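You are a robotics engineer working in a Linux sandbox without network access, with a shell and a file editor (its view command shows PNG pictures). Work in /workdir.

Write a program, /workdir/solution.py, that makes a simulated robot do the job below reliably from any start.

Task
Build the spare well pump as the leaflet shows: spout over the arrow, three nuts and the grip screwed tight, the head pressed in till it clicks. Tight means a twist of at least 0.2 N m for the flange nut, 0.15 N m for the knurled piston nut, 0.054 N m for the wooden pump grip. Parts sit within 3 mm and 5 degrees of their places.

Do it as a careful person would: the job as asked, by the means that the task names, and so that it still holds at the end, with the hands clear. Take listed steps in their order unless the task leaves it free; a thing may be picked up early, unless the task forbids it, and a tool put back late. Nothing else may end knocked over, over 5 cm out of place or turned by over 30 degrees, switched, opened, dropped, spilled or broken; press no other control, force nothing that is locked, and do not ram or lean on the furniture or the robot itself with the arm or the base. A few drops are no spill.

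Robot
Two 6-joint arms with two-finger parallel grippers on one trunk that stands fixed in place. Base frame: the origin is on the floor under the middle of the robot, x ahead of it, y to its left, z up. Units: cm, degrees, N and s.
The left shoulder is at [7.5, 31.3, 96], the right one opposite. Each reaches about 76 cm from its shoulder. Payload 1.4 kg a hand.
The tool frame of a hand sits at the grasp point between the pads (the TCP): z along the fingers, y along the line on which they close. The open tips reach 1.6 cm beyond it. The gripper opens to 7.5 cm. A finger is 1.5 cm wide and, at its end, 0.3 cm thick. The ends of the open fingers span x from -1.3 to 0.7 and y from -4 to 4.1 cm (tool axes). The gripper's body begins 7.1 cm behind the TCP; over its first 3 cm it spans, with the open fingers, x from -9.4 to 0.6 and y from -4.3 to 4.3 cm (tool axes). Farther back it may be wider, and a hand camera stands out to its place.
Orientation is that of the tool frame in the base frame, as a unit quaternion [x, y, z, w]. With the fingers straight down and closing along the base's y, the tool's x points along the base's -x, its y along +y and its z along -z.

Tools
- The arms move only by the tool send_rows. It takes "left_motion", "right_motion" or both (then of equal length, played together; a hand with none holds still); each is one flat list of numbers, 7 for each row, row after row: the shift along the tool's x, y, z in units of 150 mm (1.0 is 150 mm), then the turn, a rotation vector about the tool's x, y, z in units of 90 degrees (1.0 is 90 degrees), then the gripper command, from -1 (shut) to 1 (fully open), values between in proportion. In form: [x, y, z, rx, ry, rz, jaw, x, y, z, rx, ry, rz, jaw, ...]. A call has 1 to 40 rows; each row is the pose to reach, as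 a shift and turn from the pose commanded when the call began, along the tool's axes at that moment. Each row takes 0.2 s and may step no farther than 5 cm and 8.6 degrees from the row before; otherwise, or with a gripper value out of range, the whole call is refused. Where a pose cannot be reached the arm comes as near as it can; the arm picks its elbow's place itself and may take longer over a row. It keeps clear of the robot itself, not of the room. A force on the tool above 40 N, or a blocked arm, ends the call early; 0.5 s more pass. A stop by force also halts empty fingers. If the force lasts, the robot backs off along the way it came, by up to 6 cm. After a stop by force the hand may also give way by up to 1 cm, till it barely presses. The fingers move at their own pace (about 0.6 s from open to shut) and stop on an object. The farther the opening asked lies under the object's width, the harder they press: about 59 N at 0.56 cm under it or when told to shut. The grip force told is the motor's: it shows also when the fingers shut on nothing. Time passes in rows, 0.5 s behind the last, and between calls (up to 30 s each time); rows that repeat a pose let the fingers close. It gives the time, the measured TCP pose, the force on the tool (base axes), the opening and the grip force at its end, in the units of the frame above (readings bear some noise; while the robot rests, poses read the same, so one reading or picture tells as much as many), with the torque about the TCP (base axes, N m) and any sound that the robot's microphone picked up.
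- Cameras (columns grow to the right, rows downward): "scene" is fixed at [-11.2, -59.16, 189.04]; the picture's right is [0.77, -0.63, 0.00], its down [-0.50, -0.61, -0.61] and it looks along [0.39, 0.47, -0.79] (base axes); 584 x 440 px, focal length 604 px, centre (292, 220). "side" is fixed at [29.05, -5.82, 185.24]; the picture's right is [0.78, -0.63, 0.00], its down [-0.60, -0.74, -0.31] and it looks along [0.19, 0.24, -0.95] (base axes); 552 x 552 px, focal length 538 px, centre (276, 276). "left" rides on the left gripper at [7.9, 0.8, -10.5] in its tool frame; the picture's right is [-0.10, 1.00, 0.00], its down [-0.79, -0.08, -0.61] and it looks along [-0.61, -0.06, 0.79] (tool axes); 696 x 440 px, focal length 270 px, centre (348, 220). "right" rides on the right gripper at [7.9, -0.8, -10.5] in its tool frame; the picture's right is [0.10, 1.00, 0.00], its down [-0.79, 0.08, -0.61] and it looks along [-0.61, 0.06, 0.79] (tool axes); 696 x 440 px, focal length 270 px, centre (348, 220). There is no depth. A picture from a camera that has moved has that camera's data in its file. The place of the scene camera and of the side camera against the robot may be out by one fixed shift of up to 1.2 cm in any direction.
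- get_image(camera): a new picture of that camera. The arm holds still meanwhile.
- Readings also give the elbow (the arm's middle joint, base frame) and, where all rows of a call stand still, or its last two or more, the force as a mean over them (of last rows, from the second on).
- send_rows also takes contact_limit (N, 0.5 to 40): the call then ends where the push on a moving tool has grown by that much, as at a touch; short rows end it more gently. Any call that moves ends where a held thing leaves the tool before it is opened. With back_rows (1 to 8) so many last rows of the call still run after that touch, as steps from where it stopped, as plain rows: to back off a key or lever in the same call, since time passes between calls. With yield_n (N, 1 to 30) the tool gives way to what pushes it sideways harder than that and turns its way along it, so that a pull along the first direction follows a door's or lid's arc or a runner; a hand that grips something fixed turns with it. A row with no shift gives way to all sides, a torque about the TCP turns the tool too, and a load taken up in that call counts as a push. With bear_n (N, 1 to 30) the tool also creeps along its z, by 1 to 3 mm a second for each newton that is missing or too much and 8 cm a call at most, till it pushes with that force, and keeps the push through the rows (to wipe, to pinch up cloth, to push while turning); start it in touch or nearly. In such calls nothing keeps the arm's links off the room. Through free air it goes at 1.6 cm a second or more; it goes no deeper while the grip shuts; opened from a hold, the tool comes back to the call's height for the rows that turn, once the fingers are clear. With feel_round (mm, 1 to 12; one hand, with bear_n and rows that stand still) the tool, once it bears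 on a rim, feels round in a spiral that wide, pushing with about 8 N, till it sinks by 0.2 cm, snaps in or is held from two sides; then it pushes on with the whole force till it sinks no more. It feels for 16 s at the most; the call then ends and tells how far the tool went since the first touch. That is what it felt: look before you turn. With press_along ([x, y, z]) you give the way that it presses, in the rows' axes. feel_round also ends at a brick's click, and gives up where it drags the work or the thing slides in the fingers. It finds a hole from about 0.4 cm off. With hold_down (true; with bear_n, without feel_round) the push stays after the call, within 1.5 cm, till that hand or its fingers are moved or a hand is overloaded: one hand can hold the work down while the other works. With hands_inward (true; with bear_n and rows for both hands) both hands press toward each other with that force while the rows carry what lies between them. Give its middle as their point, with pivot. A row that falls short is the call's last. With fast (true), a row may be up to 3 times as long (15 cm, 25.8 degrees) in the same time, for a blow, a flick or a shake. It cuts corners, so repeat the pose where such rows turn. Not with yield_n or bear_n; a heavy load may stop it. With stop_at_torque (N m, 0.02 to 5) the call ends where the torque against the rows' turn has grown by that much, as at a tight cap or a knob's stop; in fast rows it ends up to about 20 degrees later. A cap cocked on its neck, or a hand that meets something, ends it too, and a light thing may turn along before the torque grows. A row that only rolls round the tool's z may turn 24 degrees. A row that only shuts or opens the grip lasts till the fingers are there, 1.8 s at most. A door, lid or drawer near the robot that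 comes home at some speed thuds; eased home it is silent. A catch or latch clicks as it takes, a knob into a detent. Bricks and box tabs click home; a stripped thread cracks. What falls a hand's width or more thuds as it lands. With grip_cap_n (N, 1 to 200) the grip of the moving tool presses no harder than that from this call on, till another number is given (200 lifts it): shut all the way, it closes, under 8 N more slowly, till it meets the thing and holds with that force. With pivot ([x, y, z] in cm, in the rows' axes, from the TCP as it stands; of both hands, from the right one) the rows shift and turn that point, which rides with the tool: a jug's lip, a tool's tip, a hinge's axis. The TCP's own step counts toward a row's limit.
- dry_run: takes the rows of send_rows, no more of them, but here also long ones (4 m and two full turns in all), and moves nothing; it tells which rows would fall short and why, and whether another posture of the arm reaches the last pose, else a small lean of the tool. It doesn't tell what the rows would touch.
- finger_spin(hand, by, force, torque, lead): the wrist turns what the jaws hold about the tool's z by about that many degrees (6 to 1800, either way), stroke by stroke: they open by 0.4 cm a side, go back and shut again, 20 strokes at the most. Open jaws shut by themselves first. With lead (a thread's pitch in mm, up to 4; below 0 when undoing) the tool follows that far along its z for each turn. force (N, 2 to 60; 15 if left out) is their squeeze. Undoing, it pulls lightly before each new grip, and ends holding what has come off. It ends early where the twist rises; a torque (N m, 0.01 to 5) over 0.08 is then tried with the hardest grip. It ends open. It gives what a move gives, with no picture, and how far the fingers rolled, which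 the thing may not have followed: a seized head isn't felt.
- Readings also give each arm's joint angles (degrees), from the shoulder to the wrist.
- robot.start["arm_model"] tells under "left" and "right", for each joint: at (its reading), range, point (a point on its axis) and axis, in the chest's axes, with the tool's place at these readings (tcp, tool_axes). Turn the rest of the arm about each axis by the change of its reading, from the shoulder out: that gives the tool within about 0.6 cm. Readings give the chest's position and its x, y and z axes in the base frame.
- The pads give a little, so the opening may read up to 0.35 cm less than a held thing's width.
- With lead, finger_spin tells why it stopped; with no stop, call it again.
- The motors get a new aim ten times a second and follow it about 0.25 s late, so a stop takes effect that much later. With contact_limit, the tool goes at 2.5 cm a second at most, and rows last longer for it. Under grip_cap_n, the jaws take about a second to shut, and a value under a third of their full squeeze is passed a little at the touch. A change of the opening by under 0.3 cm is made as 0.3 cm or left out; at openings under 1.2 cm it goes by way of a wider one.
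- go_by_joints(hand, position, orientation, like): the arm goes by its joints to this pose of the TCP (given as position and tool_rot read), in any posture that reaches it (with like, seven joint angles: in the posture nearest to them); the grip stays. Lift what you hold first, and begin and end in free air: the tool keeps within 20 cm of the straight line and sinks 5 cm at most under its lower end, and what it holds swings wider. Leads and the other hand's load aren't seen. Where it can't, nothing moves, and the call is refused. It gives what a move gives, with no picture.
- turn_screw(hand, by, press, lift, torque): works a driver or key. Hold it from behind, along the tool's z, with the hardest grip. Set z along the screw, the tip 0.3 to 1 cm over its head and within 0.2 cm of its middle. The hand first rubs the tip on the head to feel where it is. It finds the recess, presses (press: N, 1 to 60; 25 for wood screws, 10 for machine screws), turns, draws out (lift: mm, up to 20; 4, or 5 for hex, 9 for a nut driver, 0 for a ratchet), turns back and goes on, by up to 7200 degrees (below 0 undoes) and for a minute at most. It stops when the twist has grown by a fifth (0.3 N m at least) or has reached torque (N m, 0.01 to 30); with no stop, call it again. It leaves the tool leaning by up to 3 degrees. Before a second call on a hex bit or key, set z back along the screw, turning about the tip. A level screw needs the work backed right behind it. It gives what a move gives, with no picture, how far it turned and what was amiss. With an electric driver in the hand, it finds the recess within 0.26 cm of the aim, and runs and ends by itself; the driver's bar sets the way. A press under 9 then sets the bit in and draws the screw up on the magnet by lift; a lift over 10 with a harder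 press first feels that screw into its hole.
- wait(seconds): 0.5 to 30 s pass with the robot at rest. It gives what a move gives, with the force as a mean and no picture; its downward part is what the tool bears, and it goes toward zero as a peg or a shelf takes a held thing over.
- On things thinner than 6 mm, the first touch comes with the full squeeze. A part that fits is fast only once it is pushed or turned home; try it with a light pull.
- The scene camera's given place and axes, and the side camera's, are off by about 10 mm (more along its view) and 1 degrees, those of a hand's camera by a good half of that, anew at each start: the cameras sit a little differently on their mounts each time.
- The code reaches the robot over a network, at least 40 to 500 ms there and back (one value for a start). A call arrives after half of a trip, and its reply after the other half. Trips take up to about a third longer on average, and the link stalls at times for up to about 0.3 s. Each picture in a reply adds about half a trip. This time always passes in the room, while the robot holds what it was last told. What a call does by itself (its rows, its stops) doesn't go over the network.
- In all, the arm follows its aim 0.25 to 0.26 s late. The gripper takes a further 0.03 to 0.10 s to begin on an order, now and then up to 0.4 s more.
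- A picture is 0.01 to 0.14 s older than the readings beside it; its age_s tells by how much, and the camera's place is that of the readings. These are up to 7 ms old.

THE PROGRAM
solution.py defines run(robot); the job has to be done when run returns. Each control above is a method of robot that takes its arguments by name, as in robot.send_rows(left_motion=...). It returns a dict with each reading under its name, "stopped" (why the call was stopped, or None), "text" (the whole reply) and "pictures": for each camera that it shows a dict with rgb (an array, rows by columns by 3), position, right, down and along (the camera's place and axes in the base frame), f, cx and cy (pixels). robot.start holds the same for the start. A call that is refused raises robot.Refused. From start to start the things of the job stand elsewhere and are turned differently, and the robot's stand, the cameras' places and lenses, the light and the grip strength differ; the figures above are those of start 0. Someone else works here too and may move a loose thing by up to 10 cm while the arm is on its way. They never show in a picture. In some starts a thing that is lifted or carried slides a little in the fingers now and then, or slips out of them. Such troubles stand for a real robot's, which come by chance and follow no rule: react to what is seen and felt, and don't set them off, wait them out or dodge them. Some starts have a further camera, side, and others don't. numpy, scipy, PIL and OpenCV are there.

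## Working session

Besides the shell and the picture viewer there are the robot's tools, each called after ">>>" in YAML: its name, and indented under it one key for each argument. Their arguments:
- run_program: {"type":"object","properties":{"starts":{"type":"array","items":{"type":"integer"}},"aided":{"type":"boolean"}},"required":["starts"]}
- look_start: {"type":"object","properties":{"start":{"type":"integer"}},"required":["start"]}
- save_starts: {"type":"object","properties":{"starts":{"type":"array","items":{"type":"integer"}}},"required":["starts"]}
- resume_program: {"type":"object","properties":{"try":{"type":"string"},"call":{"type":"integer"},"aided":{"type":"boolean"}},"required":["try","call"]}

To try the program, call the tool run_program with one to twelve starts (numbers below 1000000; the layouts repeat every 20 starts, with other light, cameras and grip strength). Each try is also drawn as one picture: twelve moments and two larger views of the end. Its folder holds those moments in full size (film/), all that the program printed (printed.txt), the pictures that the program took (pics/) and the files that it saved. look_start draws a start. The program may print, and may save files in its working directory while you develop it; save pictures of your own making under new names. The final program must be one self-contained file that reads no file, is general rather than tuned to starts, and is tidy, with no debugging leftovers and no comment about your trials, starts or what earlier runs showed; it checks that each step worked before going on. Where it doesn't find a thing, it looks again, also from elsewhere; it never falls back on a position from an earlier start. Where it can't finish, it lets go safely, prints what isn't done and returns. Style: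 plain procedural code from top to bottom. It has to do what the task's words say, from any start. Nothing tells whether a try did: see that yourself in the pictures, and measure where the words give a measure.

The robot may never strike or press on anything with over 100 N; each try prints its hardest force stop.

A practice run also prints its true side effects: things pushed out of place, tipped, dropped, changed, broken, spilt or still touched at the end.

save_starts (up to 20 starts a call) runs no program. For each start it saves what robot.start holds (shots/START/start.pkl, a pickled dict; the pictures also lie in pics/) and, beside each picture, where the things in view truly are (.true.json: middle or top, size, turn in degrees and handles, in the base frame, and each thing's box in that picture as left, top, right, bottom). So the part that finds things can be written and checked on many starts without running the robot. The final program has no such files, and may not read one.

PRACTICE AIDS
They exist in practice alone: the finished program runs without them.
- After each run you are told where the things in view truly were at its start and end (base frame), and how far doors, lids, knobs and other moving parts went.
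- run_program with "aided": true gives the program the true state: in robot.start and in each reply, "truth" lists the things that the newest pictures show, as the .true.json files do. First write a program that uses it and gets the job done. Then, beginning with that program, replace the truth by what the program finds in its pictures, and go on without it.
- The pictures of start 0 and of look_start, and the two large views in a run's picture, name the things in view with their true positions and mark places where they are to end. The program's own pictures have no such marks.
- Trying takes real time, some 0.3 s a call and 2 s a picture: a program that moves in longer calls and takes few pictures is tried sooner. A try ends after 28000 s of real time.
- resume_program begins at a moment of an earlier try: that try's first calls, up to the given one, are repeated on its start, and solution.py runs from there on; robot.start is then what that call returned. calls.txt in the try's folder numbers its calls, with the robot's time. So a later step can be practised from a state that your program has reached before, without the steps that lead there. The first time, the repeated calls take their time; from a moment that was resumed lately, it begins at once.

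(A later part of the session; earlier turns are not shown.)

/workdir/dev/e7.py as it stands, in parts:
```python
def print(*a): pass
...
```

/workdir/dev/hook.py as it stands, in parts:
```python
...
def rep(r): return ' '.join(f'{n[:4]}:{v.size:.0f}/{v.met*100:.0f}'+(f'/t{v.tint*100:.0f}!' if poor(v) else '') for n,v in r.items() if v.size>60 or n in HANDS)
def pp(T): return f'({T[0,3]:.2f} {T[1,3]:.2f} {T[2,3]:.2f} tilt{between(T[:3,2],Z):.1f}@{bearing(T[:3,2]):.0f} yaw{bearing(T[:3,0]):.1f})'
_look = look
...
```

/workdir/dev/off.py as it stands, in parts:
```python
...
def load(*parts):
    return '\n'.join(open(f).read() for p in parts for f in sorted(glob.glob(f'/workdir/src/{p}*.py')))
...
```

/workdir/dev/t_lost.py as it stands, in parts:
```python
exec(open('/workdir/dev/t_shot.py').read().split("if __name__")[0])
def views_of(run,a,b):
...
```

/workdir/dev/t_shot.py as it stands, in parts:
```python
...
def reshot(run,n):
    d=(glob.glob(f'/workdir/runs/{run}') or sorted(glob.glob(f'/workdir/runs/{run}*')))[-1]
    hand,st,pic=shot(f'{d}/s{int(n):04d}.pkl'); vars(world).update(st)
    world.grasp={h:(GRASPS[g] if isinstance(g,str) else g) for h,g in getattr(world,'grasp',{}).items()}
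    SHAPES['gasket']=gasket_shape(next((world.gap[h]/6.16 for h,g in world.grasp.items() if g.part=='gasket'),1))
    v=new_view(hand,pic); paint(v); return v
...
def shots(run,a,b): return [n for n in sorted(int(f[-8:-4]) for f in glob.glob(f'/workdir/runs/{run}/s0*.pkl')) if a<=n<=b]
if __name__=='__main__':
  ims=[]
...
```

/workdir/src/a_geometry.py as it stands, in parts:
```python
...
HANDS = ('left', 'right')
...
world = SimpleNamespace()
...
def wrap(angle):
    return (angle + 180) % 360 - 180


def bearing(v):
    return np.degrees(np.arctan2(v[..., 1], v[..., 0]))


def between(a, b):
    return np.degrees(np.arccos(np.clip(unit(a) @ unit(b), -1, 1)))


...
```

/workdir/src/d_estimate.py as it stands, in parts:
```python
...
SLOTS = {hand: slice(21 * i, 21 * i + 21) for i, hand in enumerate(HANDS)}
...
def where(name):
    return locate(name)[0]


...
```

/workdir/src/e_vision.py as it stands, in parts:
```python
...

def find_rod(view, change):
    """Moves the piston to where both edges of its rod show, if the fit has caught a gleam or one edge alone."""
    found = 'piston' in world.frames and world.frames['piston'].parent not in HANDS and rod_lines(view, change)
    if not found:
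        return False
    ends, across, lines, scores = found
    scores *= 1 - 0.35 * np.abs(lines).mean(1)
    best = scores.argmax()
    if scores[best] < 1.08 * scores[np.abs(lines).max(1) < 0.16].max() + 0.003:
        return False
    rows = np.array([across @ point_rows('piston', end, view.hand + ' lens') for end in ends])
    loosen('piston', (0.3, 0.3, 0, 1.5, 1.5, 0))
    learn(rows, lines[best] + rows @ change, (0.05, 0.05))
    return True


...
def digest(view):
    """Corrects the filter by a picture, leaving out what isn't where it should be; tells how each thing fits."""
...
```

```bash
cd /workdir/dev; cat > t_j.py <<'E'
exec(open('/workdir/dev/t_shot.py').read().split("if __name__")[0])
def pp(T): return f'({T[0,3]:.2f} {T[1,3]:.2f} {T[2,3]:.2f} tilt{between(T[:3,2],Z):.1f}@{bearing(T[:3,2]):.0f} yaw{bearing(T[:3,0]):.1f})'
def show():
    for n in ('left','right','foot','piston','head','grip'): print('   ',n,pp(where(n)), world.frames[n].parent if n in world.frames else pp(world.read[n]), np.sqrt(np.diag(world.doubt)[SLOTS[n]])[:6] if n not in HANDS else '')
_fr=find_rod
def find_rod(v,c):
    r=_fr(v,c); print('find_rod',r); return r
for n in sys.argv[2:]:
    v=reshot(sys.argv[1],n); print(n,'before'); show(); r=digest(v); print(rep(r)); show()
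E
OMP_NUM_THREADS=1 python t_j.py 062_start133 815 828 830
```

```text
815 before
    left (51.18 3.29 97.80 tilt134.5@-46 yaw134.9) (51.69 2.75 98.38 tilt132.6@-44 yaw130.5) 
    right (48.21 0.31 92.47 tilt88.4@45 yaw45.2) (48.11 0.55 93.38 tilt85.6@46 yaw17.2) 
    foot (50.99 3.35 73.27 tilt0.2@7 yaw-179.7) None [0.08 0.07 0.01 0.02 0.02 0.17]
    piston (51.07 3.49 79.28 tilt0.6@-70 yaw39.6) barrel [0.06 0.07 0.01 0.28 0.24 0.1 ]
    head (51.09 3.48 88.84 tilt0.3@76 yaw-30.6) barrel [0.   0.01 0.   0.08 0.08 0.87]
    grip (51.08 3.39 94.72 tilt0.0@40 yaw44.1) left [0.02 0.02 0.01 0.16 0.79 0.38]
find_rod False
barrel:689/0.69/0.63 head:299/0.98/0.82 grip:204/0.74/0.29 piston:59/0.94/1.00 right:108/0.64/0.98
    left (51.18 3.29 97.80 tilt134.5@-46 yaw134.9) (51.69 2.75 98.38 tilt132.6@-44 yaw130.5) 
    right (48.11 0.39 92.40 tilt88.5@45 yaw51.4) (48.11 0.55 93.38 tilt85.6@46 yaw17.2) 
    foot (51.00 3.34 73.27 tilt0.2@7 yaw-179.7) None [0.08 0.07 0.01 0.02 0.02 0.17]
    piston (51.09 3.47 79.28 tilt0.5@-77 yaw39.5) barrel [0.06 0.06 0.01 0.27 0.24 0.1 ]
    head (51.09 3.48 88.84 tilt0.3@77 yaw-30.6) barrel [0.   0.01 0.   0.08 0.08 0.85]
    grip (51.08 3.38 94.72 tilt0.4@32 yaw44.3) left [0.02 0.02 0.01 0.14 0.5  0.23]
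828 before
    left (52.18 3.54 97.69 tilt133.7@-43 yaw132.1) (52.68 3.01 98.32 tilt131.6@-41 yaw127.6) 
    right (50.75 -0.96 92.56 tilt88.1@83 yaw91.0) (50.68 -0.83 93.10 tilt87.0@83 yaw28.9) 
    foot (51.00 3.34 73.27 tilt0.2@7 yaw-179.7) None [0.08 0.07 0.01 0.02 0.02 0.17]
    piston (51.09 3.47 79.28 tilt0.5@-77 yaw39.5) barrel [0.06 0.06 0.01 0.27 0.24 0.1 ]
    head (51.09 3.48 88.84 tilt0.3@77 yaw-30.6) barrel [0.   0.01 0.   0.08 0.08 0.85]
    grip (52.21 3.71 94.61 tilt2.7@-151 yaw44.6) left [0.02 0.02 0.01 0.14 0.5  0.23]
find_rod True
barrel:628/0.75/0.60 head:291/0.97/0.79 grip:183/0.80/0.25 piston:43/1.00/1.00 right:104/0.82/0.97
    left (52.17 3.55 97.68 tilt133.7@-43 yaw132.1) (52.68 3.01 98.32 tilt131.6@-41 yaw127.6) 
    right (50.72 -1.06 92.41 tilt88.2@83 yaw95.4) (50.68 -0.83 93.10 tilt87.0@83 yaw28.9) 
    foot (51.93 3.14 73.27 tilt0.2@6 yaw-171.0) None [0.09 0.09 0.01 0.02 0.02 0.63]
    piston (52.62 4.41 79.28 tilt6.4@98 yaw48.1) barrel [0.23 0.23 0.01 0.87 0.89 0.1 ]
    head (52.01 3.28 88.84 tilt0.3@83 yaw-21.9) barrel [0.   0.01 0.   0.08 0.08 0.82]
    grip (52.21 3.72 94.60 tilt2.5@-151 yaw44.7) left [0.02 0.02 0.01 0.14 0.46 0.2 ]
830 before
    left (52.17 3.56 97.67 tilt133.7@-43 yaw132.1) (52.68 3.02 98.31 tilt131.6@-41 yaw127.6) 
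    right (49.32 3.15 92.51 tilt87.9@45 yaw54.7) (49.21 3.48 93.61 tilt84.9@46 yaw23.9) 
    foot (51.93 3.14 73.27 tilt0.2@6 yaw-171.0) None [0.09 0.09 0.01 0.02 0.02 0.63]
    piston (52.62 4.41 79.28 tilt6.4@98 yaw48.1) barrel [0.23 0.23 0.01 0.87 0.89 0.1 ]
    head (52.01 3.28 88.84 tilt0.3@83 yaw-21.9) barrel [0.   0.01 0.   0.08 0.08 0.82]
    grip (52.21 3.73 94.59 tilt2.5@-151 yaw44.7) left [0.02 0.02 0.01 0.14 0.46 0.2 ]
find_rod False
barrel:878/0.68/0.55 head:322/1.00/0.88 grip:237/0.92/0.26 piston:41/0.86/1.00 right:108/0.84/0.86
    left (52.17 3.57 97.65 tilt133.7@-43 yaw132.1) (52.68 3.02 98.31 tilt131.6@-41 yaw127.6) 
    right (49.30 3.13 92.55 tilt87.8@45 yaw51.8) (49.21 3.48 93.61 tilt84.9@46 yaw23.9) 
    foot (51.90 3.17 73.27 tilt0.2@6 yaw-171.3) None [0.09 0.08 0.01 0.02 0.02 0.45]
    piston (52.55 4.49 79.28 tilt6.1@96 yaw47.8) barrel [0.22 0.2  0.01 0.79 0.84 0.1 ]
    head (51.98 3.31 88.84 tilt0.3@80 yaw-22.1) barrel [0.   0.01 0.   0.08 0.07 0.79]
    grip (52.20 3.74 94.56 tilt2.3@-152 yaw44.7) left [0.02 0.02 0.01 0.13 0.44 0.19]
```

```bash
cd /workdir/dev; cat > t_k.py <<'E'
exec(open('/workdir/dev/off.py').read())
import re
for d in sorted(glob.glob('/workdir/runs/0[4-6]*')):
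    if not os.path.exists(d+'/ck_s11.pkl') or not os.path.exists(d+'/log.txt'): continue
    log=open(d+'/log.txt').read()
    js=sorted(set(re.findall(r'begin_strokes (\w+ neck .*)',log)))
    if not js: continue
    a=pickle.load(open(d+'/ck_s11.pkl','rb'))['frames']['foot'].T
    s=f"{d[14:]:16s} {js} foot {a[:2,3]} yaw {bearing(a[:3,0]):.0f}"
    if os.path.exists(d+'/ck_s12.pkl'):
        b=pickle.load(open(d+'/ck_s12.pkl','rb'))['frames']['foot'].T
        s+=f" moved {b[:2,3]-a[:2,3]} {wrap(bearing(b[:3,0])-bearing(a[:3,0])):.1f}"
    print(s, re.findall(r'felt \w+ grip (\S+)',log))
E
OMP_NUM_THREADS=1 python t_k.py; cat ../src/b_shapes.py ../src/g_plan.py
```

```text
051_start1       ['left neck -85 -25 p92', 'left neck -85 -5 p92'] foot [53.96  2.04] yaw 176 moved [0.04 0.05] 1.0 []
051_start9       ['left neck -85 -25 p92', 'left neck -85 -5 p92'] foot [52.38  2.78] yaw 180 moved [ 0.03 -0.05] -0.1 []
053_start15      ['left neck -90 -20 p92'] foot [51.65  5.41] yaw -177 []
053_start2       ['left neck -85 -5 p92'] foot [51.47  4.84] yaw -178 ['0.01']
054_start103     ['left neck -80 -10 p92'] foot [49.8   3.18] yaw 177 moved [0.08 0.04] 0.1 ['0.17']
054_start106     ['left neck -85 -5 p92'] foot [52.06  4.77] yaw 177 moved [ 0.21 -0.12] 6.9 ['0.02', '-0.00', '0.02', '0.11']
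058_start109     ['left neck -85 -5 p92'] foot [52.15  3.09] yaw -180 moved [ 0.04 -0.03] -0.1 ['0.01', '0.19']
058_start112     ['left neck -85 -5 p92'] foot [50.94 -4.96] yaw -176 moved [0.29 0.25] -1.2 ['-0.01', '-0.09', '-0.04', '-0.03', '0.21']
062_start122     ['left neck -85 -20 p92'] foot [51.85  5.16] yaw -179 ['0.14']
062_start133     ['right neck 5 85 p92'] foot [50.98  3.3 ] yaw -179 []
062_start136     ['left neck -80 -20 p92'] foot [50.43  4.26] yaw -178 moved [ 0.04 -0.07] 8.3 ['-0.03', '0.13']

# ---------------------------------------------------------------- the shapes of the parts and of the hand

# The rod's grey is either dark or bright like steel, which also stands for all other colours.
WOOD, DARK, BLUE, BRASS, LEATHER, HANDLE, TABLE, GREY, STEEL = range(9)
STUD_Y, STUD_TOP, FLANGE_TOP, GASKET_WIDTH, BARREL_HEIGHT, ROD_TOP = 6.6, 6.4, 3.5, 6.16, 12.45, 16.5
ALONG_X, ALONG_Y = turn(Y, 90), turn(X, -90)
OPEN = 7.5


def flange_outline():
    a = np.linspace(-1.32, 1.32, 11)
    end = np.c_[-1.28 * np.sin(a), STUD_Y + 1.28 * np.cos(a)]
    return np.vstack([(3.08, 0), end, (-3.08, 0), -end])


def gasket_shape(squash):
    """The rubber gasket, narrowed to some share of its width as it is between the fingers."""
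    scale = (squash, 1, 1)
    holes = [circle(1.9, 0.3)] + [circle(0.54, 0.3, y=y, corners=16) for y in (STUD_Y, -STUD_Y)]
    return shape([slab(flange_outline() * scale[:2], 0, 0.3, DARK)] + [mark(hole * scale) for hole in holes], 0.3)


SHAPES = {
    'board': shape([slab(rectangle(-15.9, 15.9, -41.9, 41.9), -1.2, 0, WOOD, rims=(False, True))], 1.0),
    'foot': shape([slab(rectangle(-6.12, 6.12, -9.95, 9.95), 0, 1.42, DARK),
                   slab(flange_outline(), 1.42, FLANGE_TOP, DARK),
                   tube(0.36, FLANGE_TOP, STUD_TOP - 0.05, STEEL, y=STUD_Y),
                   tube(0.36, FLANGE_TOP, STUD_TOP - 0.05, STEEL, y=-STUD_Y),
                   tube(0.92, -7.5, -2.5, DARK, x=-2.5, frame=ALONG_X, rims=(True, False)),
                   mark(circle(1.05, FLANGE_TOP)), mark(level([(3.43, 1.28), (3.43, -1.28), (5.5, 0)], 1.42))], 0.3),
    'gasket': gasket_shape(1.0),
    'barrel': shape([slab(flange_outline(), 0, 0.74, BLUE), tube(2.78, 0.74, BARREL_HEIGHT, BLUE),
                     tube(0.92, 2.3, 6.2, BLUE, x=-9.55, frame=ALONG_X, rims=(False, False)),
                     tube(0.92, 7.18, 9.4, BLUE, x=7.13, rims=(True, False)),
                     mark(circle(2.22, BARREL_HEIGHT)), mark(circle(0.51, 0.74, y=STUD_Y, corners=16)),
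                     mark(circle(0.51, 0.74, y=-STUD_Y, corners=16))], 0.3),
    'poppet': shape([tube(0.87, 0, 1.54, BRASS, rims=(True, False)), tube(1.52, 1.54, 1.94, BRASS),
                     tube(0.63, 1.94, 3.23, BRASS)], 0.2),
    'nut': shape([tube(0.79, 0, 0.5, DARK, rims=(True, False)), tube(1.31, 0.5, 1.57, DARK),
                  mark(circle(0.4, 1.57, corners=16))], 0.2),
    'piston': shape([tube(2.03, 0, 1.39, BRASS), tube(0.39, 1.39, ROD_TOP - 0.05, GREY)], 0.3),
    'seal': shape([tube(2.12, 0, 1.35, LEATHER)], 0.2),
    'knurl': shape([tube(1.19, 0, 2.58, BRASS), mark(circle(0.39, 2.58, corners=16)),
                    mark(circle(0.39, 0, corners=16), -1)], 0.2),
    'head': shape([tube(2.1, 0, 0.78, BLUE, rims=(True, False)), tube(2.88, 0.78, 1.5, BLUE),
                   tube(1.03, 1.5, 2.73, BRASS), mark(circle(0.43, 2.73, corners=16))], 0.2),
    'grip': shape([tube(0.86, 0, 1.8, STEEL, rims=(True, False)),
                   tube(1.08, -4.43, 4.43, HANDLE, y=-2.77, frame=ALONG_Y)], 0.2),
}
SHAPES['nut1'] = SHAPES['nut2'] = SHAPES['nut']
DISC = shape([tube(2.03, 0, 1.39, BRASS)], 0.3)
FAR_STUD = {key: shape([tube(1.3, 0, STUD_TOP, STEEL, y=y)], 5.0) for key, y in (('stud1', STUD_Y), ('stud2', -STUD_Y))}
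LARGE_PARTS = ('foot', 'barrel', 'gasket', 'head', 'grip')
SMALL_PARTS = ('piston', 'poppet', 'knurl', 'seal', 'nut1', 'nut2')
PARTS = ('foot', 'gasket', 'barrel', 'poppet', 'nut1', 'nut2', 'piston', 'seal', 'knurl', 'head', 'grip')

# Cuts through a finger: z, x of its back and of its front, y of its inner and of its outer face.
FINGER_CUTS = ((-6.1, -7.5, 0.92, 0.15, 2.3), (-4.66, -5.57, 0.91, 0.15, 2.0), (-2.98, -3.92, 0.92, 0.06, 1.29),
               (-1.32, -2.76, 0.89, 0.02, 0.61), (1.24, -0.56, 0.87, -0.04, 0.16), (1.6, -0.26, 0.69, 0.0, 0.16))


def finger_shape(side, cuts):
    outlines = [level(rectangle(back, front, *sorted((side * inner, side * outer))), z)
                for z, back, front, inner, outer in cuts]
    return shape([loft(low, high, DARK, rims=(False, high is outlines[-1]))
                  for low, high in zip(outlines, outlines[1:])], 0.25)


FINGERS = {side: finger_shape(side, FINGER_CUTS) for side in (1, -1)}
CARRIAGE = shape([slab(rectangle(-9.4, 0.9, -3.6, 3.6), -10, -5.9, DARK)], 5.0)


def hand_bodies(T, gap):
    """The two fingers and their carriages."""
    return [(body, T @ shift(y=side * (gap / 2 + out))) for side in (1, -1)
            for body, out in ((FINGERS[side], 0), (CARRIAGE, -0.6))]



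# ---------------------------------------------------------------- keeping clear

LEAFLET = shape([loft(level(rectangle(16.5, 45, -23, 23), -1.2), level(rectangle(31, 45, -23, 23), 27), WOOD)], 50.0)
TRUNK = shape([slab(rectangle(-20, 17.8, -45, 45), 50, 88, DARK), tube(10, 88, 140, DARK, x=-8)]
              + [tube(8, 88, 100, DARK, *shoulder(hand)[:2]) for hand in HANDS], 50.0)
# Balls that cover the gripper's body, its wrist and its camera: x, y, z and radius.
BALLS = np.array([(x, y, -8.2, 2.2) for x in (-7.4, -4.3, -1.2) for y in (-2.3, 2.3)]
                 + [(-4.4, 0, -12, 3.2), (-4.4, 0, -16.6, 3.6), (-8.5, 0, -16.6, 4.2), (0.5, 0, -11, 1.0),
                    (3, 0, -11, 0.8), (5.5, 0, -11, 0.8), (8.5, 0.8, -11.2, 1.6)])
# The radius of a forearm, and the further room that the robot keeps between it and the other arm.
FOREARM, ELBOW_ROOM = 4.5, 3.0


def hand_balls(hand, poses, gap):
    """Middles and radii of balls that cover a hand and its forearm, for many poses."""
    points = [apply(shift(y=side * gap / 2), FINGERS[side].at[::3]) for side in (1, -1)]
    points += [[(x, side * (gap / 2 + 2.4), z) for x in (-9.3, -6, -2.5, 0.9) for z in (-6, -9)] for side in (1, -1)]
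    points = np.vstack(points)
    radii = np.r_[0.7 * np.clip(-(points[:, 2] + 1) / 5, 0, 1), BALLS[:, 3], np.full(5, FOREARM)]
    points = np.vstack([points, BALLS[:, :3] * (1, SIDE[hand], 1)])
    middles = points @ poses[:, :3, :3].transpose(0, 2, 1) + poses[:, None, :3, 3]
    return np.concatenate([middles, forearm(hand, poses)], 1), radii


def carried(holder):
    """The parts that ride with a hand or with another part."""
    held = [name for name in PARTS if name in world.frames and world.frames[name].parent == holder]
    return held + [rider for name in held for rider in carried(name)]


def obstacles(skip=()):
    bodies = [(SHAPES[name], where(name)) for name in PARTS if name in world.frames and name not in skip]
    return bodies + ([(LEAFLET, where('board'))] if 'board' in world.frames else [])


def clearance(hand, poses, gap, bodies, load=(), other=None):
    """For each pose, how far a hand and its load are from the top, the bodies, the other hand and the end of reach."""
    poses = np.array(poses)
    readings = poses @ (inverse(where(hand)) @ shift(*world.errors[hand][18:]) @ world.read[hand])
    readings[:, :3, 3] -= world.errors[hand][18:]
    result = joints(hand, readings)[1] / 2 - 1
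    reached = result > -1
    if reached.any():
        poses = poses[reached]
        middles, radii = hand_balls(hand, poses, gap)
        if len(load):
            middles = np.concatenate([middles, load @ poses[:, :3, :3].transpose(0, 2, 1) + poses[:, None, :3, 3]], 1)
            radii = np.r_[radii, np.zeros(len(load))]
        points = middles.reshape(-1, 3)
        free = distance(points, bodies + [(TRUNK, np.eye(4))], 8.5) - np.tile(0.7 * (radii == BALLS[-1, 3]), len(poses))
        free = np.minimum(free, points[:, 2] - ground(points) + 0.3)
        if other is not None:
            apart = distance_to_hand(points, OTHER[hand], other) - np.tile(ELBOW_ROOM * (radii == FOREARM), len(poses))
            free = np.minimum(free, apart)
        result[reached] = np.minimum(result[reached], (free.reshape(len(poses), -1) - radii).min(1))
    return result


def distance_to_hand(points, hand, T):
    middles, radii = hand_balls(hand, T[None], world.gap[hand])
    result = distance(points, hand_bodies(T, world.gap[hand]), 12.0)
    for middle, radius in zip(middles[0][radii > 0.75], radii[radii > 0.75]):
        result = np.minimum(result, norm(points - middle) - radius - ELBOW_ROOM * (radius == FOREARM))
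    return result


def load_points(hand):
    points = [apply(inverse(where(hand)) @ where(name), SHAPES[name].at[::5]) for name in carried(hand)]
    return np.vstack(points) if points else ()


def natural(hand, T, offset, share):
    """A pose moved from T toward the shoulder, aside and up, and turned by some share toward the arm's own direction."""
    out = unit((T[:3, 3] - shoulder(hand)) * (1, 1, 0))
    point = T[:3, 3] + offset @ np.array([-out, np.cross(Z, out), Z])
    pitch = between(T[:3, 2], -Z)
    easy = aim(point, bearing(out), pitch if carried(hand) else max(pitch, 45))
    T = shift(*point - T[:3, 3]) @ T
    return T @ pose(share * step_of(inverse(T) @ easy))


def find_way(hand, goal, gap):
    """The shortest of many ways by which a hand gets to a goal untouched, with its load over the table, or None."""
    start, bodies, load, other = where(hand), obstacles(carried(hand)), load_points(hand), where(OTHER[hand])
    ends = clearance(hand, [start, goal], gap, bodies, load, other) - 0.25
    if ends[1] < -1.25:
        return None
    chance, ways, top = np.random.default_rng(1), [[start, goal]], max(start[2, 3], goal[2, 3])
    for i in range(600):
        size, vias = 3 + i / 24, []
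        for T in (start, goal):
            offset = size * chance.uniform((-0.5, -0.6, 0), (1, 0.6, 1)) * (1, i % 3 == 0, 1)
            vias.append(natural(hand, T, offset + (top - T[2, 3]) * chance.integers(2) * Z, max(chance.uniform(-0.5, 1), 0)))
        ways.append([start] + (vias, vias[:1], vias[1:], vias)[i % 4] + [goal])
    if len(load):
        rim = min(inside_board(start[:3, 3]), inside_board(goal[:3, 3]), 0) - 0.1
        ways = [way for way in ways if min(inside_board(T[:3, 3]) for T in way) > rim]
    ways.sort(key=lambda way: sum(norm(b[:3, 3] - a[:3, 3]) for a, b in zip(way, way[1:])))
    for berth in (2.0, 0.6):
        for way in ways:
            poses = [start] + [T for a, b in zip(way, way[1:]) for T in glide(a, b, 1.5, 6.0)]
            gone = np.r_[0, np.cumsum(norm(np.diff([T[:3, 3] for T in poses], axis=0)))]
            need = np.minimum(berth, np.minimum(ends[0] + 0.15 * gone, ends[1] + 0.15 * (gone[-1] - gone)))
            if all((clearance(hand, poses[k::4], gap, bodies, load, other) >= need[k::4]).all()
                   for k in (2, 0, 1, 3) if k < len(poses)):
                return way[1:]
    return None
```

```bash
cd /workdir; grep -n "screw the grip\|begin_strokes left neck" runs/062_start136/log.txt; n=$(grep -n "begin_strokes left neck" runs/062_start136/log.txt | head -1 | cut -d: -f1); tail -n +$n runs/062_start136/log.txt | grep -v "^>> watch\|^>> park" | sed 's/  */ /g' | sed -E 's/ lag\[[^]]*\] \[[^]]*\]//; s/ dT\[[^]]*\]//; s/ (gask|nut1|nut2|popp|seal|knur):[^ ]*//g' | cut -c1-170; tail -25 runs/062_start136/printed.txt | cut -c1-200
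```

```text
1111:>>>> screw the grip on
1190:>>>> screw the grip on
1234:>> begin_strokes left neck -80 -20 p92
1269:>> begin_strokes left neck -80 -20 p92
>> begin_strokes left neck -80 -20 p92
#905 t1469 l n4 (48.02 7.32 92.87 h-49.9 p92.4 r0.6) F[-2.4, 0.8, 1.2] T[0.01, 0.05, 0.04] g2.22/0.1 
#906 look l head:303/98 barr:701/72 grip:198/90 pist:67/99 left:150/100 | grip d[ 0. 0.01 -0.01] off[ 0.07 -0.01 -0.9 ] tilt2.0
>> expect piston 67/0.99/1.00
#907 t1471 l n2 (49.89 5.01 92.96 h-49.9 p92.2 r0.3) F[0.6, 0.1, -0.1] T[0.03, 0.05, 0.01] g2.22/0.1 
#908 t1472 l n1 (49.90 5.05 92.86 h-49.9 p92.1 r0.2) F[-0.3, 0.7, 1.0] T[-0.02, 0.0, 0.0] g2.22/0.1 
#909 t1474 l n1 (49.83 5.13 92.77 h-49.9 p92.1 r0.2) F[0.3, -0.1, 1.7] T[0.03, -0.02, 0.02] g2.22/0.1 
#910 t1476 l n6 (50.45 5.38 92.90 h-79.9 p92.2 r0.5) F[-1.9, 0.6, 1.0] T[-0.02, -0.02, 0.03] g2.22/0.1 {'fast': True} 
#911 t1485 l n36 (50.49 5.37 92.91 h-79.8 p91.9 r0.3) F[-2.0, 0.9, 1.0] T[0.01, 0.05, 0.01] g2.19/0.1 {'fast': True} 
#912 t1494 l n36 (50.40 5.37 92.80 h-79.8 p92.1 r0.4) F[-3.0, -0.3, 2.0] T[0.0, 0.04, 0.04] g2.16/0.0 {'fast': True} 
#913 t1503 l n36 (50.46 5.48 93.00 h-80.1 p92.0 r0.4) F[-2.6, 0.5, 1.1] T[-0.02, -0.08, 0.06] g2.16/0.1 {'fast': True} 
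#914 t1512 l n36 (50.41 5.39 92.93 h-79.8 p91.9 r0.7) F[-3.7, 0.8, 2.4] T[0.03, -0.02, 0.04] g2.16/0.0 {'fast': True} 
#915 t1521 l n36 (50.38 5.34 92.92 h-79.9 p92.1 r0.3) F[-1.5, -0.5, 1.5] T[-0.01, -0.03, -0.02] g2.16/0.1 {'fast': True} 
#916 t1531 l n36 (50.39 5.34 92.82 h-79.8 p92.1 r0.2) F[-2.1, 0.8, 1.8] T[0.04, 0.0, 0.0] g2.19/0.1 {'fast': True} 
#917 t1540 l n36 (50.46 5.42 92.82 h-79.8 p92.1 r0.4) F[1.0, 0.2, -0.6] T[0.04, -0.02, 0.01] g2.13/0.0 {'fast': True} 
#918 t1549 l n36 (50.37 5.37 92.92 h-79.9 p92.0 r0.4) F[-2.5, 1.1, 0.1] T[-0.03, -0.06, 0.02] g2.16/0.1 {'fast': True} 
#919 t1558 l n36 (50.39 5.46 92.95 h-80.0 p91.9 r0.5) F[-0.9, -0.3, -1.3] T[-0.01, -0.01, 0.06] g2.16/0.1 {'fast': True} 
#920 t1567 l n36 (50.47 5.42 92.93 h-80.0 p92.0 r0.4) F[-2.0, -0.9, 1.8] T[0.03, -0.01, 0.01] g2.13/0.0 {'fast': True} 
#921 t1569 l n4 (49.82 5.08 92.73 h-50.2 p92.0 r-0.0) F[2.1, -1.0, -1.7] T[-0.01, 0.02, -0.04] g2.13/0.0 
#922 t1570 r n4 (50.59 3.86 97.50 h44.3 p44.8 r-3.9) F[2.1, 0.3, 2.3] T[-0.19, 0.06, -0.01] g2.07/50.0 
#923 t1573 r n8 (50.55 3.92 97.51 h32.6 p44.6 r-4.0) F[-1.8, -2.3, -2.9] T[0.0, -0.09, 0.0] g2.07/50.3 
#924 t1575 r n8 (50.54 3.96 97.50 h20.9 p44.4 r-4.0) F[-1.9, -2.5, -0.9] T[-0.03, -0.04, 0.04] g2.07/49.6 
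#925 t1576 l n2 (49.80 5.07 92.72 h-50.2 p92.0 r-0.0) F[1.2, 0.0, -0.7] T[0.02, 0.03, -0.02] g2.13/0.0 
#926 t1580 r n13 (50.64 3.90 97.50 h44.0 p44.8 r-4.0) F[1.8, 1.1, 2.4] T[-0.12, -0.01, 0.02] g2.07/49.8 
#927 t1581 l n3 (49.74 5.04 92.77 h-50.1 p92.0 r-0.1) F[-0.9, 0.3, -0.7] T[-0.01, -0.08, 0.03] g0.72/49.7 {'grip_cap_n': 200} 
#928 t1584 r n9 (50.32 3.70 96.95 h44.1 p43.7 r-3.8) F[-1.6, -0.8, 11.0] T[0.09, -0.13, -0.01] g2.07/50.1 
#929 t1586 r n7 (50.23 3.78 96.89 h32.8 p43.6 r-3.8) F[-0.9, -0.2, 13.5] T[-0.11, 0.01, 0.02] g2.07/49.9 
#930 t1588 r n7 (50.24 3.86 96.92 h20.8 p43.4 r-4.0) F[-0.7, -1.1, 14.3] T[-0.07, 0.12, 0.01] g2.07/50.3 
#931 t1590 l n2 (49.78 5.02 92.84 h-50.2 p92.2 r0.3) F[-0.1, -0.4, 0.3] T[-0.01, 0.04, -0.01] g2.22/0.1 
#932 t1594 r n18 (50.63 3.90 97.52 h43.9 p44.7 r-4.0) F[-0.4, -0.1, -0.5] T[-0.09, 0.02, -0.02] g2.07/50.1 
>> felt right grip -0.03
#933 t1596 l n2 (47.27 7.82 92.69 h-49.9 p91.8 r0.4) F[1.5, 0.4, -0.8] T[0.0, 0.02, 0.0] g2.22/0.0 
#934 t1597 r n4 (50.49 4.24 97.39 h44.5 p44.7 r-4.6) F[-2.0, -2.4, 3.7] T[-0.12, 0.16, -0.01] g2.07/50.0 
#935 look l head:290/97 barr:645/78 grip:208/94 left:146/100 | grip d[ 0.06 0.01 -0.08] off[ 0. -0.02 -1.41] tilt0.6
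#936 look r boar:192/100 head:552/97 barr:263/83 grip:255/98 pist:91/99 righ:112/14/t76! | grip d[ 0.02 -0.01 0.02] off[ 0.02 -0.04 -1.4 ] tilt0.7
>> begin_strokes left neck -80 -20 p92
#937 t1600 l n1 (47.91 7.27 92.82 h-50.0 p92.3 r0.5) F[-1.5, 0.2, 0.6] T[-0.01, -0.04, -0.01] g2.22/0.1 
#938 look l head:302/98 barr:660/76 grip:232/95 left:145/100 | grip d[ 0. 0. -0.] off[ 0.01 -0.01 -1.4 ] tilt0.7
>> expect piston 53/0.97/1.00
#939 t1602 l n2 (49.89 4.98 92.98 h-49.7 p92.2 r0.2) F[-2.3, 1.6, 1.1] T[0.04, -0.04, -0.04] g2.22/0.0 
#940 t1603 l n1 (49.90 5.05 92.77 h-50.2 p92.1 r0.1) F[-1.4, 0.5, 1.1] T[-0.01, 0.0, 0.02] g2.22/0.1 
#941 t1604 l n1 (49.91 5.06 92.78 h-50.2 p92.1 r0.1) F[-1.6, 0.9, 1.0] T[0.03, 0.01, 0.02] g2.22/0.2 
#942 t1605 l n1 (49.78 5.02 92.63 h-49.8 p91.8 r-0.1) F[1.6, 0.8, -1.2] T[0.0, 0.01, -0.01] g2.22/0.1 
#943 t1606 l n1 (49.82 5.13 92.73 h-49.8 p92.0 r-0.0) F[0.9, -0.6, -0.8] T[-0.04, 0.0, -0.02] g2.22/0.0 
#944 t1608 l n6 (50.45 5.32 93.02 h-80.1 p92.0 r0.6) F[-2.7, 0.3, 0.8] T[-0.02, -0.04, 0.0] g2.22/0.1 {'fast': True} 
#945 t1617 l n36 (50.50 5.40 92.92 h-79.7 p92.0 r0.4) F[-3.3, 0.4, 3.0] T[0.01, 0.03, 0.07] g2.16/0.1 {'fast': True} 
#946 t1626 l n36 (50.51 5.38 92.96 h-79.7 p92.0 r0.8) F[-2.6, 0.5, 1.6] T[0.0, -0.02, 0.03] g2.16/0.1 {'fast': True} 
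#947 t1636 l n36 (50.38 5.40 92.96 h-79.8 p92.0 r0.4) F[-3.7, -0.1, 0.9] T[0.01, 0.01, 0.03] g2.16/0.1 {'fast': True} 
#948 t1645 l n36 (50.48 5.42 92.90 h-80.0 p91.8 r0.5) F[-1.0, 0.3, 0.9] T[0.01, -0.09, 0.04] g2.16/0.2 {'fast': True} 
#949 t1646 l n4 (49.85 5.09 92.66 h-50.2 p91.9 r-0.0) F[1.6, -1.2, -1.2] T[0.01, 0.03, -0.03] g2.16/0.0 
#950 t1648 r n4 (50.62 4.20 97.34 h45.0 p44.3 r-5.4) F[-2.3, -1.6, -1.3] T[0.02, -0.07, 0.02] g2.07/49.8 
#951 t1651 r n8 (50.60 4.23 97.30 h33.3 p44.6 r-5.3) F[-2.8, -1.7, -0.2] T[0.01, -0.05, 0.05] g2.07/50.1 
#952 t1653 r n8 (50.63 4.23 97.35 h21.1 p44.4 r-5.3) F[-3.1, -2.8, -0.2] T[0.04, -0.02, 0.04] g2.07/50.2 
#953 t1654 l n2 (49.84 5.08 92.70 h-50.2 p91.9 r0.0) F[0.1, -0.4, -1.5] T[-0.02, 0.03, 0.01] g2.16/0.1 
#954 t1658 r n13 (50.67 4.16 97.33 h44.2 p44.5 r-5.5) F[-2.2, -1.3, -0.9] T[0.01, -0.07, -0.03] g2.07/50.4 
#955 t1659 l n3 (49.84 5.10 92.73 h-49.7 p92.2 r-0.3) F[1.4, -0.9, 0.8] T[-0.05, 0.15, -0.03] g0.72/50.1 {'grip_cap_n': 200} 
#956 t1662 r n9 (50.34 3.94 96.73 h44.5 p43.4 r-5.1) F[-0.1, 0.0, 14.2] T[-0.01, -0.01, -0.03] g2.07/50.3 
#957 t1664 r n7 (50.21 4.13 96.74 h33.7 p43.3 r-5.4) F[-2.5, -2.7, 13.6] T[0.06, -0.11, 0.18] g2.07/49.8 
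#958 t1666 r n7 (50.26 4.20 96.74 h22.0 p43.2 r-5.8) F[-2.9, -2.5, 14.6] T[0.07, -0.09, 0.17] g2.07/50.1 
#959 t1668 l n2 (49.81 5.08 92.77 h-49.8 p92.0 r-0.1) F[0.8, 0.6, -2.1] T[0.0, -0.03, 0.03] g2.16/0.0 
#960 t1672 r n18 (50.67 4.09 97.34 h44.2 p44.7 r-5.6) F[0.0, 1.2, 2.1] T[-0.06, -0.01, -0.05] g2.07/49.6 
>> felt right grip 0.13
#961 t1674 l n2 (47.29 7.99 92.65 h-49.7 p92.0 r0.0) F[2.3, -1.2, -2.0] T[0.03, 0.04, 0.01] g2.16/0.1 
#962 t1675 r n2 (50.56 4.21 97.27 h44.4 p45.1 r-5.7) F[2.1, 1.4, 4.6] T[-0.19, 0.14, -0.04] g2.07/50.3 
#963 look l head:287/95 barr:626/77 grip:223/92 left:145/100 | grip d[ 0.06 0.05 -0.04] off[-0.02 -0.02 -1.53] tilt0.5
#964 look r boar:184/100 head:546/98 barr:192/77 grip:254/99 pist:81/99 righ:112/21/t69! | grip d[ 0.02 -0.01 0.02] off[-0.01 -0.04 -1.51] tilt0.4
#965 t1678 r n2 (50.43 4.11 97.06 h44.5 p44.9 r-5.9) F[-0.7, -0.2, -0.4] T[0.01, 0.0, -0.03] g3.99/0.0 {'grip_cap_n': 200} 
#966 t1679 r n2 (48.45 2.35 99.72 h44.4 p45.0 r-5.8) F[4.1, 3.5, 0.9] T[0.01, -0.01, 0.0] g3.99/0.0 
#967 look l head:287/95 barr:626/80 grip:252/95 left:141/100 |
>> nudged ['nut1']
#968 look r boar:218/100 head:460/98 barr:171/89 grip:205/96 pist:66/99 righ:222/100 |
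>> expect grip 252/0.95/0.28 205/0.96/0.52
#969 t1682 r n1 (47.18 1.43 100.24 h42.3 p44.6 r-3.6) F[3.2, 2.9, 0.4] T[0.0, -0.02, 0.02] g3.99/0.2 
#970 t1685 r n12 (27.03 -38.21 100.95 h9.6 p19.9 r-0.2) F[-1.8, 1.6, -1.4] T[0.02, 0.01, -0.01] g3.99/0.2 
#971 t1687 l n3 (49.95 4.95 92.99 h-50.1 p91.9 r0.0) F[-1.6, -0.1, 1.3] T[0.0, -0.03, 0.01] g2.16/0.0 
#972 t1690 l n9 (50.57 5.17 92.97 h-77.6 p92.1 r0.6) F[-2.6, 0.2, 1.7] T[0.03, 0.01, -0.01] g2.16/0.0 
#973 t1691 l n3 (50.40 5.14 92.82 h-78.1 p91.7 r-0.0) F[-1.7, -0.4, 0.5] T[-0.1, -0.01, 0.01] g0.75/49.7 
#974 t1696 l n17 (49.59 4.47 92.80 h-22.4 p92.0 r-0.1) F[-0.8, 1.0, 1.0] T[0.02, 0.06, -0.02] g0.75/50.0 
#975 t1697 l n2 (49.60 4.52 92.80 h-22.0 p92.0 r-0.1) F[-0.5, 1.1, -0.8] T[-0.01, 0.01, -0.03] g2.16/0.0 
#976 t1698 l n2 (46.15 5.73 92.72 h-21.9 p91.7 r-0.0) F[1.0, 0.3, -0.7] T[0.03, 0.05, -0.05] g2.16/0.0 
#977 t1702 r n11 (42.66 -2.58 108.08 h40.0 p50.0 r0.3) F[-2.3, -0.9, -1.7] T[0.03, -0.01, 0.06] g7.47/0.1 
#978 look r head:298/97 grip:309/93 righ:257/99 boar:122/18/t18! |
#979 look l head:294/97 barr:631/58 grip:270/75 left:234/89 |
>> expect grip 309/0.93/0.48 270/0.75/0.21
 grip depth 1.50 (-0.07 0.03 21.01 tilt0.8@-156 yaw-0.9)
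== s12 call 979 t 1702 real 3718
>> free_hands 
#980 t1704 l n2 (46.13 5.79 92.83 h-21.9 p91.7 r0.1) F[0.8, -1.4, -1.6] T[-0.01, 0.01, -0.03] g3.54/0.1 {'grip_cap_n': 200} 
#981 t1706 l n2 (45.32 6.14 92.81 h-22.0 p91.4 r0.1) F[1.4, -0.5, -1.2] T[0.02, 0.0, 0.01] g3.54/0.1 ['left hand out of reach, approached as far as the arm can: row 1 (ro
#982 t1709 l n10 (26.69 37.73 100.88 h-10.0 p20.4 r0.0) F[-0.9, 0.1, -1.4] T[-0.02, -0.03, 0.02] g3.54/0.0 
#983 t1710 l n1 (27.14 37.97 101.11 h-9.7 p19.9 r-0.2) F[-0.3, 0.0, -0.6] T[0.0, -0.05, -0.02] g3.54/0.2 
#984 t1713 r n11 (27.10 -37.95 101.06 h10.2 p19.9 r-0.0) F[0.4, 0.5, 1.0] T[0.0, -0.03, -0.07] g7.47/0.1 
dropped grip 60 3.5 [ 50.6 -21.2  73.2] 842
While trying to screw the grip on: dev: dropped the grip.
The pump is built.
t 1713 calls 984 real 3730
```

```bash
cd /workdir/dev; OMP_NUM_THREADS=1 python t_j.py 062_start136 935 968 978 979 | grep -v "left\|piston  *(\|right  *(" ; cd ..; python dev/mont.py 062_start136 967 968 978 979 -s 0.6
```

```text
935 before
    foot (50.43 4.23 73.30 tilt0.1@-21 yaw-177.9) None [0.06 0.06 0.01 0.01 0.02 0.14]
    head (50.45 4.17 88.89 tilt0.1@39 yaw8.9) barrel [0.01 0.01 0.   0.08 0.08 0.9 ]
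    grip (50.53 4.22 94.48 tilt0.4@23 yaw134.2) right [0.04 0.1  0.15 2.12 0.63 0.48]
find_rod False
    foot (50.43 4.23 73.30 tilt0.1@-21 yaw-177.9) None [0.06 0.06 0.01 0.01 0.02 0.14]
    head (50.45 4.18 88.89 tilt0.1@26 yaw9.0) barrel [0.01 0.01 0.   0.07 0.08 0.88]
    grip (50.59 4.23 94.39 tilt0.6@-9 yaw134.2) right [0.03 0.06 0.06 0.38 0.5  0.38]
968 before
    foot (50.47 4.20 73.30 tilt0.1@-20 yaw-169.3) None [0.06 0.06 0.01 0.01 0.02 0.41]
    head (50.49 4.15 88.89 tilt0.1@-5 yaw17.8) barrel [0.   0.01 0.   0.07 0.07 0.78]
    grip (50.64 4.19 94.30 tilt0.5@37 yaw134.6) barrel [0.06 0.03 0.05 0.47 0.59 0.72]
find_rod False
board:218/1.00/0.98 head:460/0.98/0.72 barrel:171/0.89/0.99 grip:205/0.96/0.52 piston:66/0.99/1.00 nut1:65/0.41/0.21 right:222/1.00/0.91 foot:20/0.10/1.00
    foot (50.47 4.20 73.30 tilt0.1@-20 yaw-169.3) None [0.06 0.06 0.01 0.01 0.02 0.33]
    head (50.50 4.15 88.89 tilt0.2@-11 yaw17.7) barrel [0.   0.01 0.   0.07 0.07 0.77]
    grip (50.66 4.16 94.32 tilt0.6@34 yaw134.7) barrel [0.03 0.02 0.02 0.18 0.53 0.37]
978 before
    foot (50.47 4.20 73.30 tilt0.1@-20 yaw-169.3) None [0.06 0.06 0.01 0.01 0.02 0.33]
    head (50.50 4.15 88.89 tilt0.2@-11 yaw17.7) barrel [0.   0.01 0.   0.07 0.07 0.77]
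    grip (50.66 4.16 94.32 tilt0.6@34 yaw-169.3) barrel [0.1  0.1  0.02 0.18 0.53 8.01]
find_rod False
head:298/0.97/0.63 barrel:23/0.89/1.00 grip:309/0.93/0.48 piston:45/1.00/1.00 right:257/0.99/0.73 board:122/0.18/0.18
    foot (50.47 4.20 73.30 tilt0.1@-20 yaw-169.3) None [0.06 0.06 0.01 0.01 0.02 0.33]
    head (50.50 4.15 88.89 tilt0.2@-13 yaw17.8) barrel [0.   0.01 0.   0.07 0.07 0.76]
    grip (50.58 4.18 94.31 tilt0.6@50 yaw-170.6) barrel [0.04 0.03 0.01 0.16 0.49 0.55]
979 before
    foot (50.47 4.20 73.30 tilt0.1@-20 yaw-169.3) None [0.06 0.06 0.01 0.01 0.02 0.33]
    head (50.50 4.15 88.89 tilt0.2@-13 yaw17.8) barrel [0.   0.01 0.   0.07 0.07 0.76]
    grip (50.58 4.18 94.31 tilt0.6@50 yaw-170.6) barrel [0.04 0.03 0.01 0.16 0.49 0.55]
find_rod False
    foot (50.47 4.19 73.30 tilt0.1@-20 yaw-169.3) None [0.06 0.06 0.01 0.01 0.02 0.32]
    head (50.50 4.14 88.89 tilt0.2@-17 yaw17.9) barrel [0.   0.   0.   0.07 0.07 0.74]
    grip (50.57 4.17 94.31 tilt0.8@32 yaw-170.2) barrel [0.03 0.02 0.01 0.14 0.45 0.45]
```

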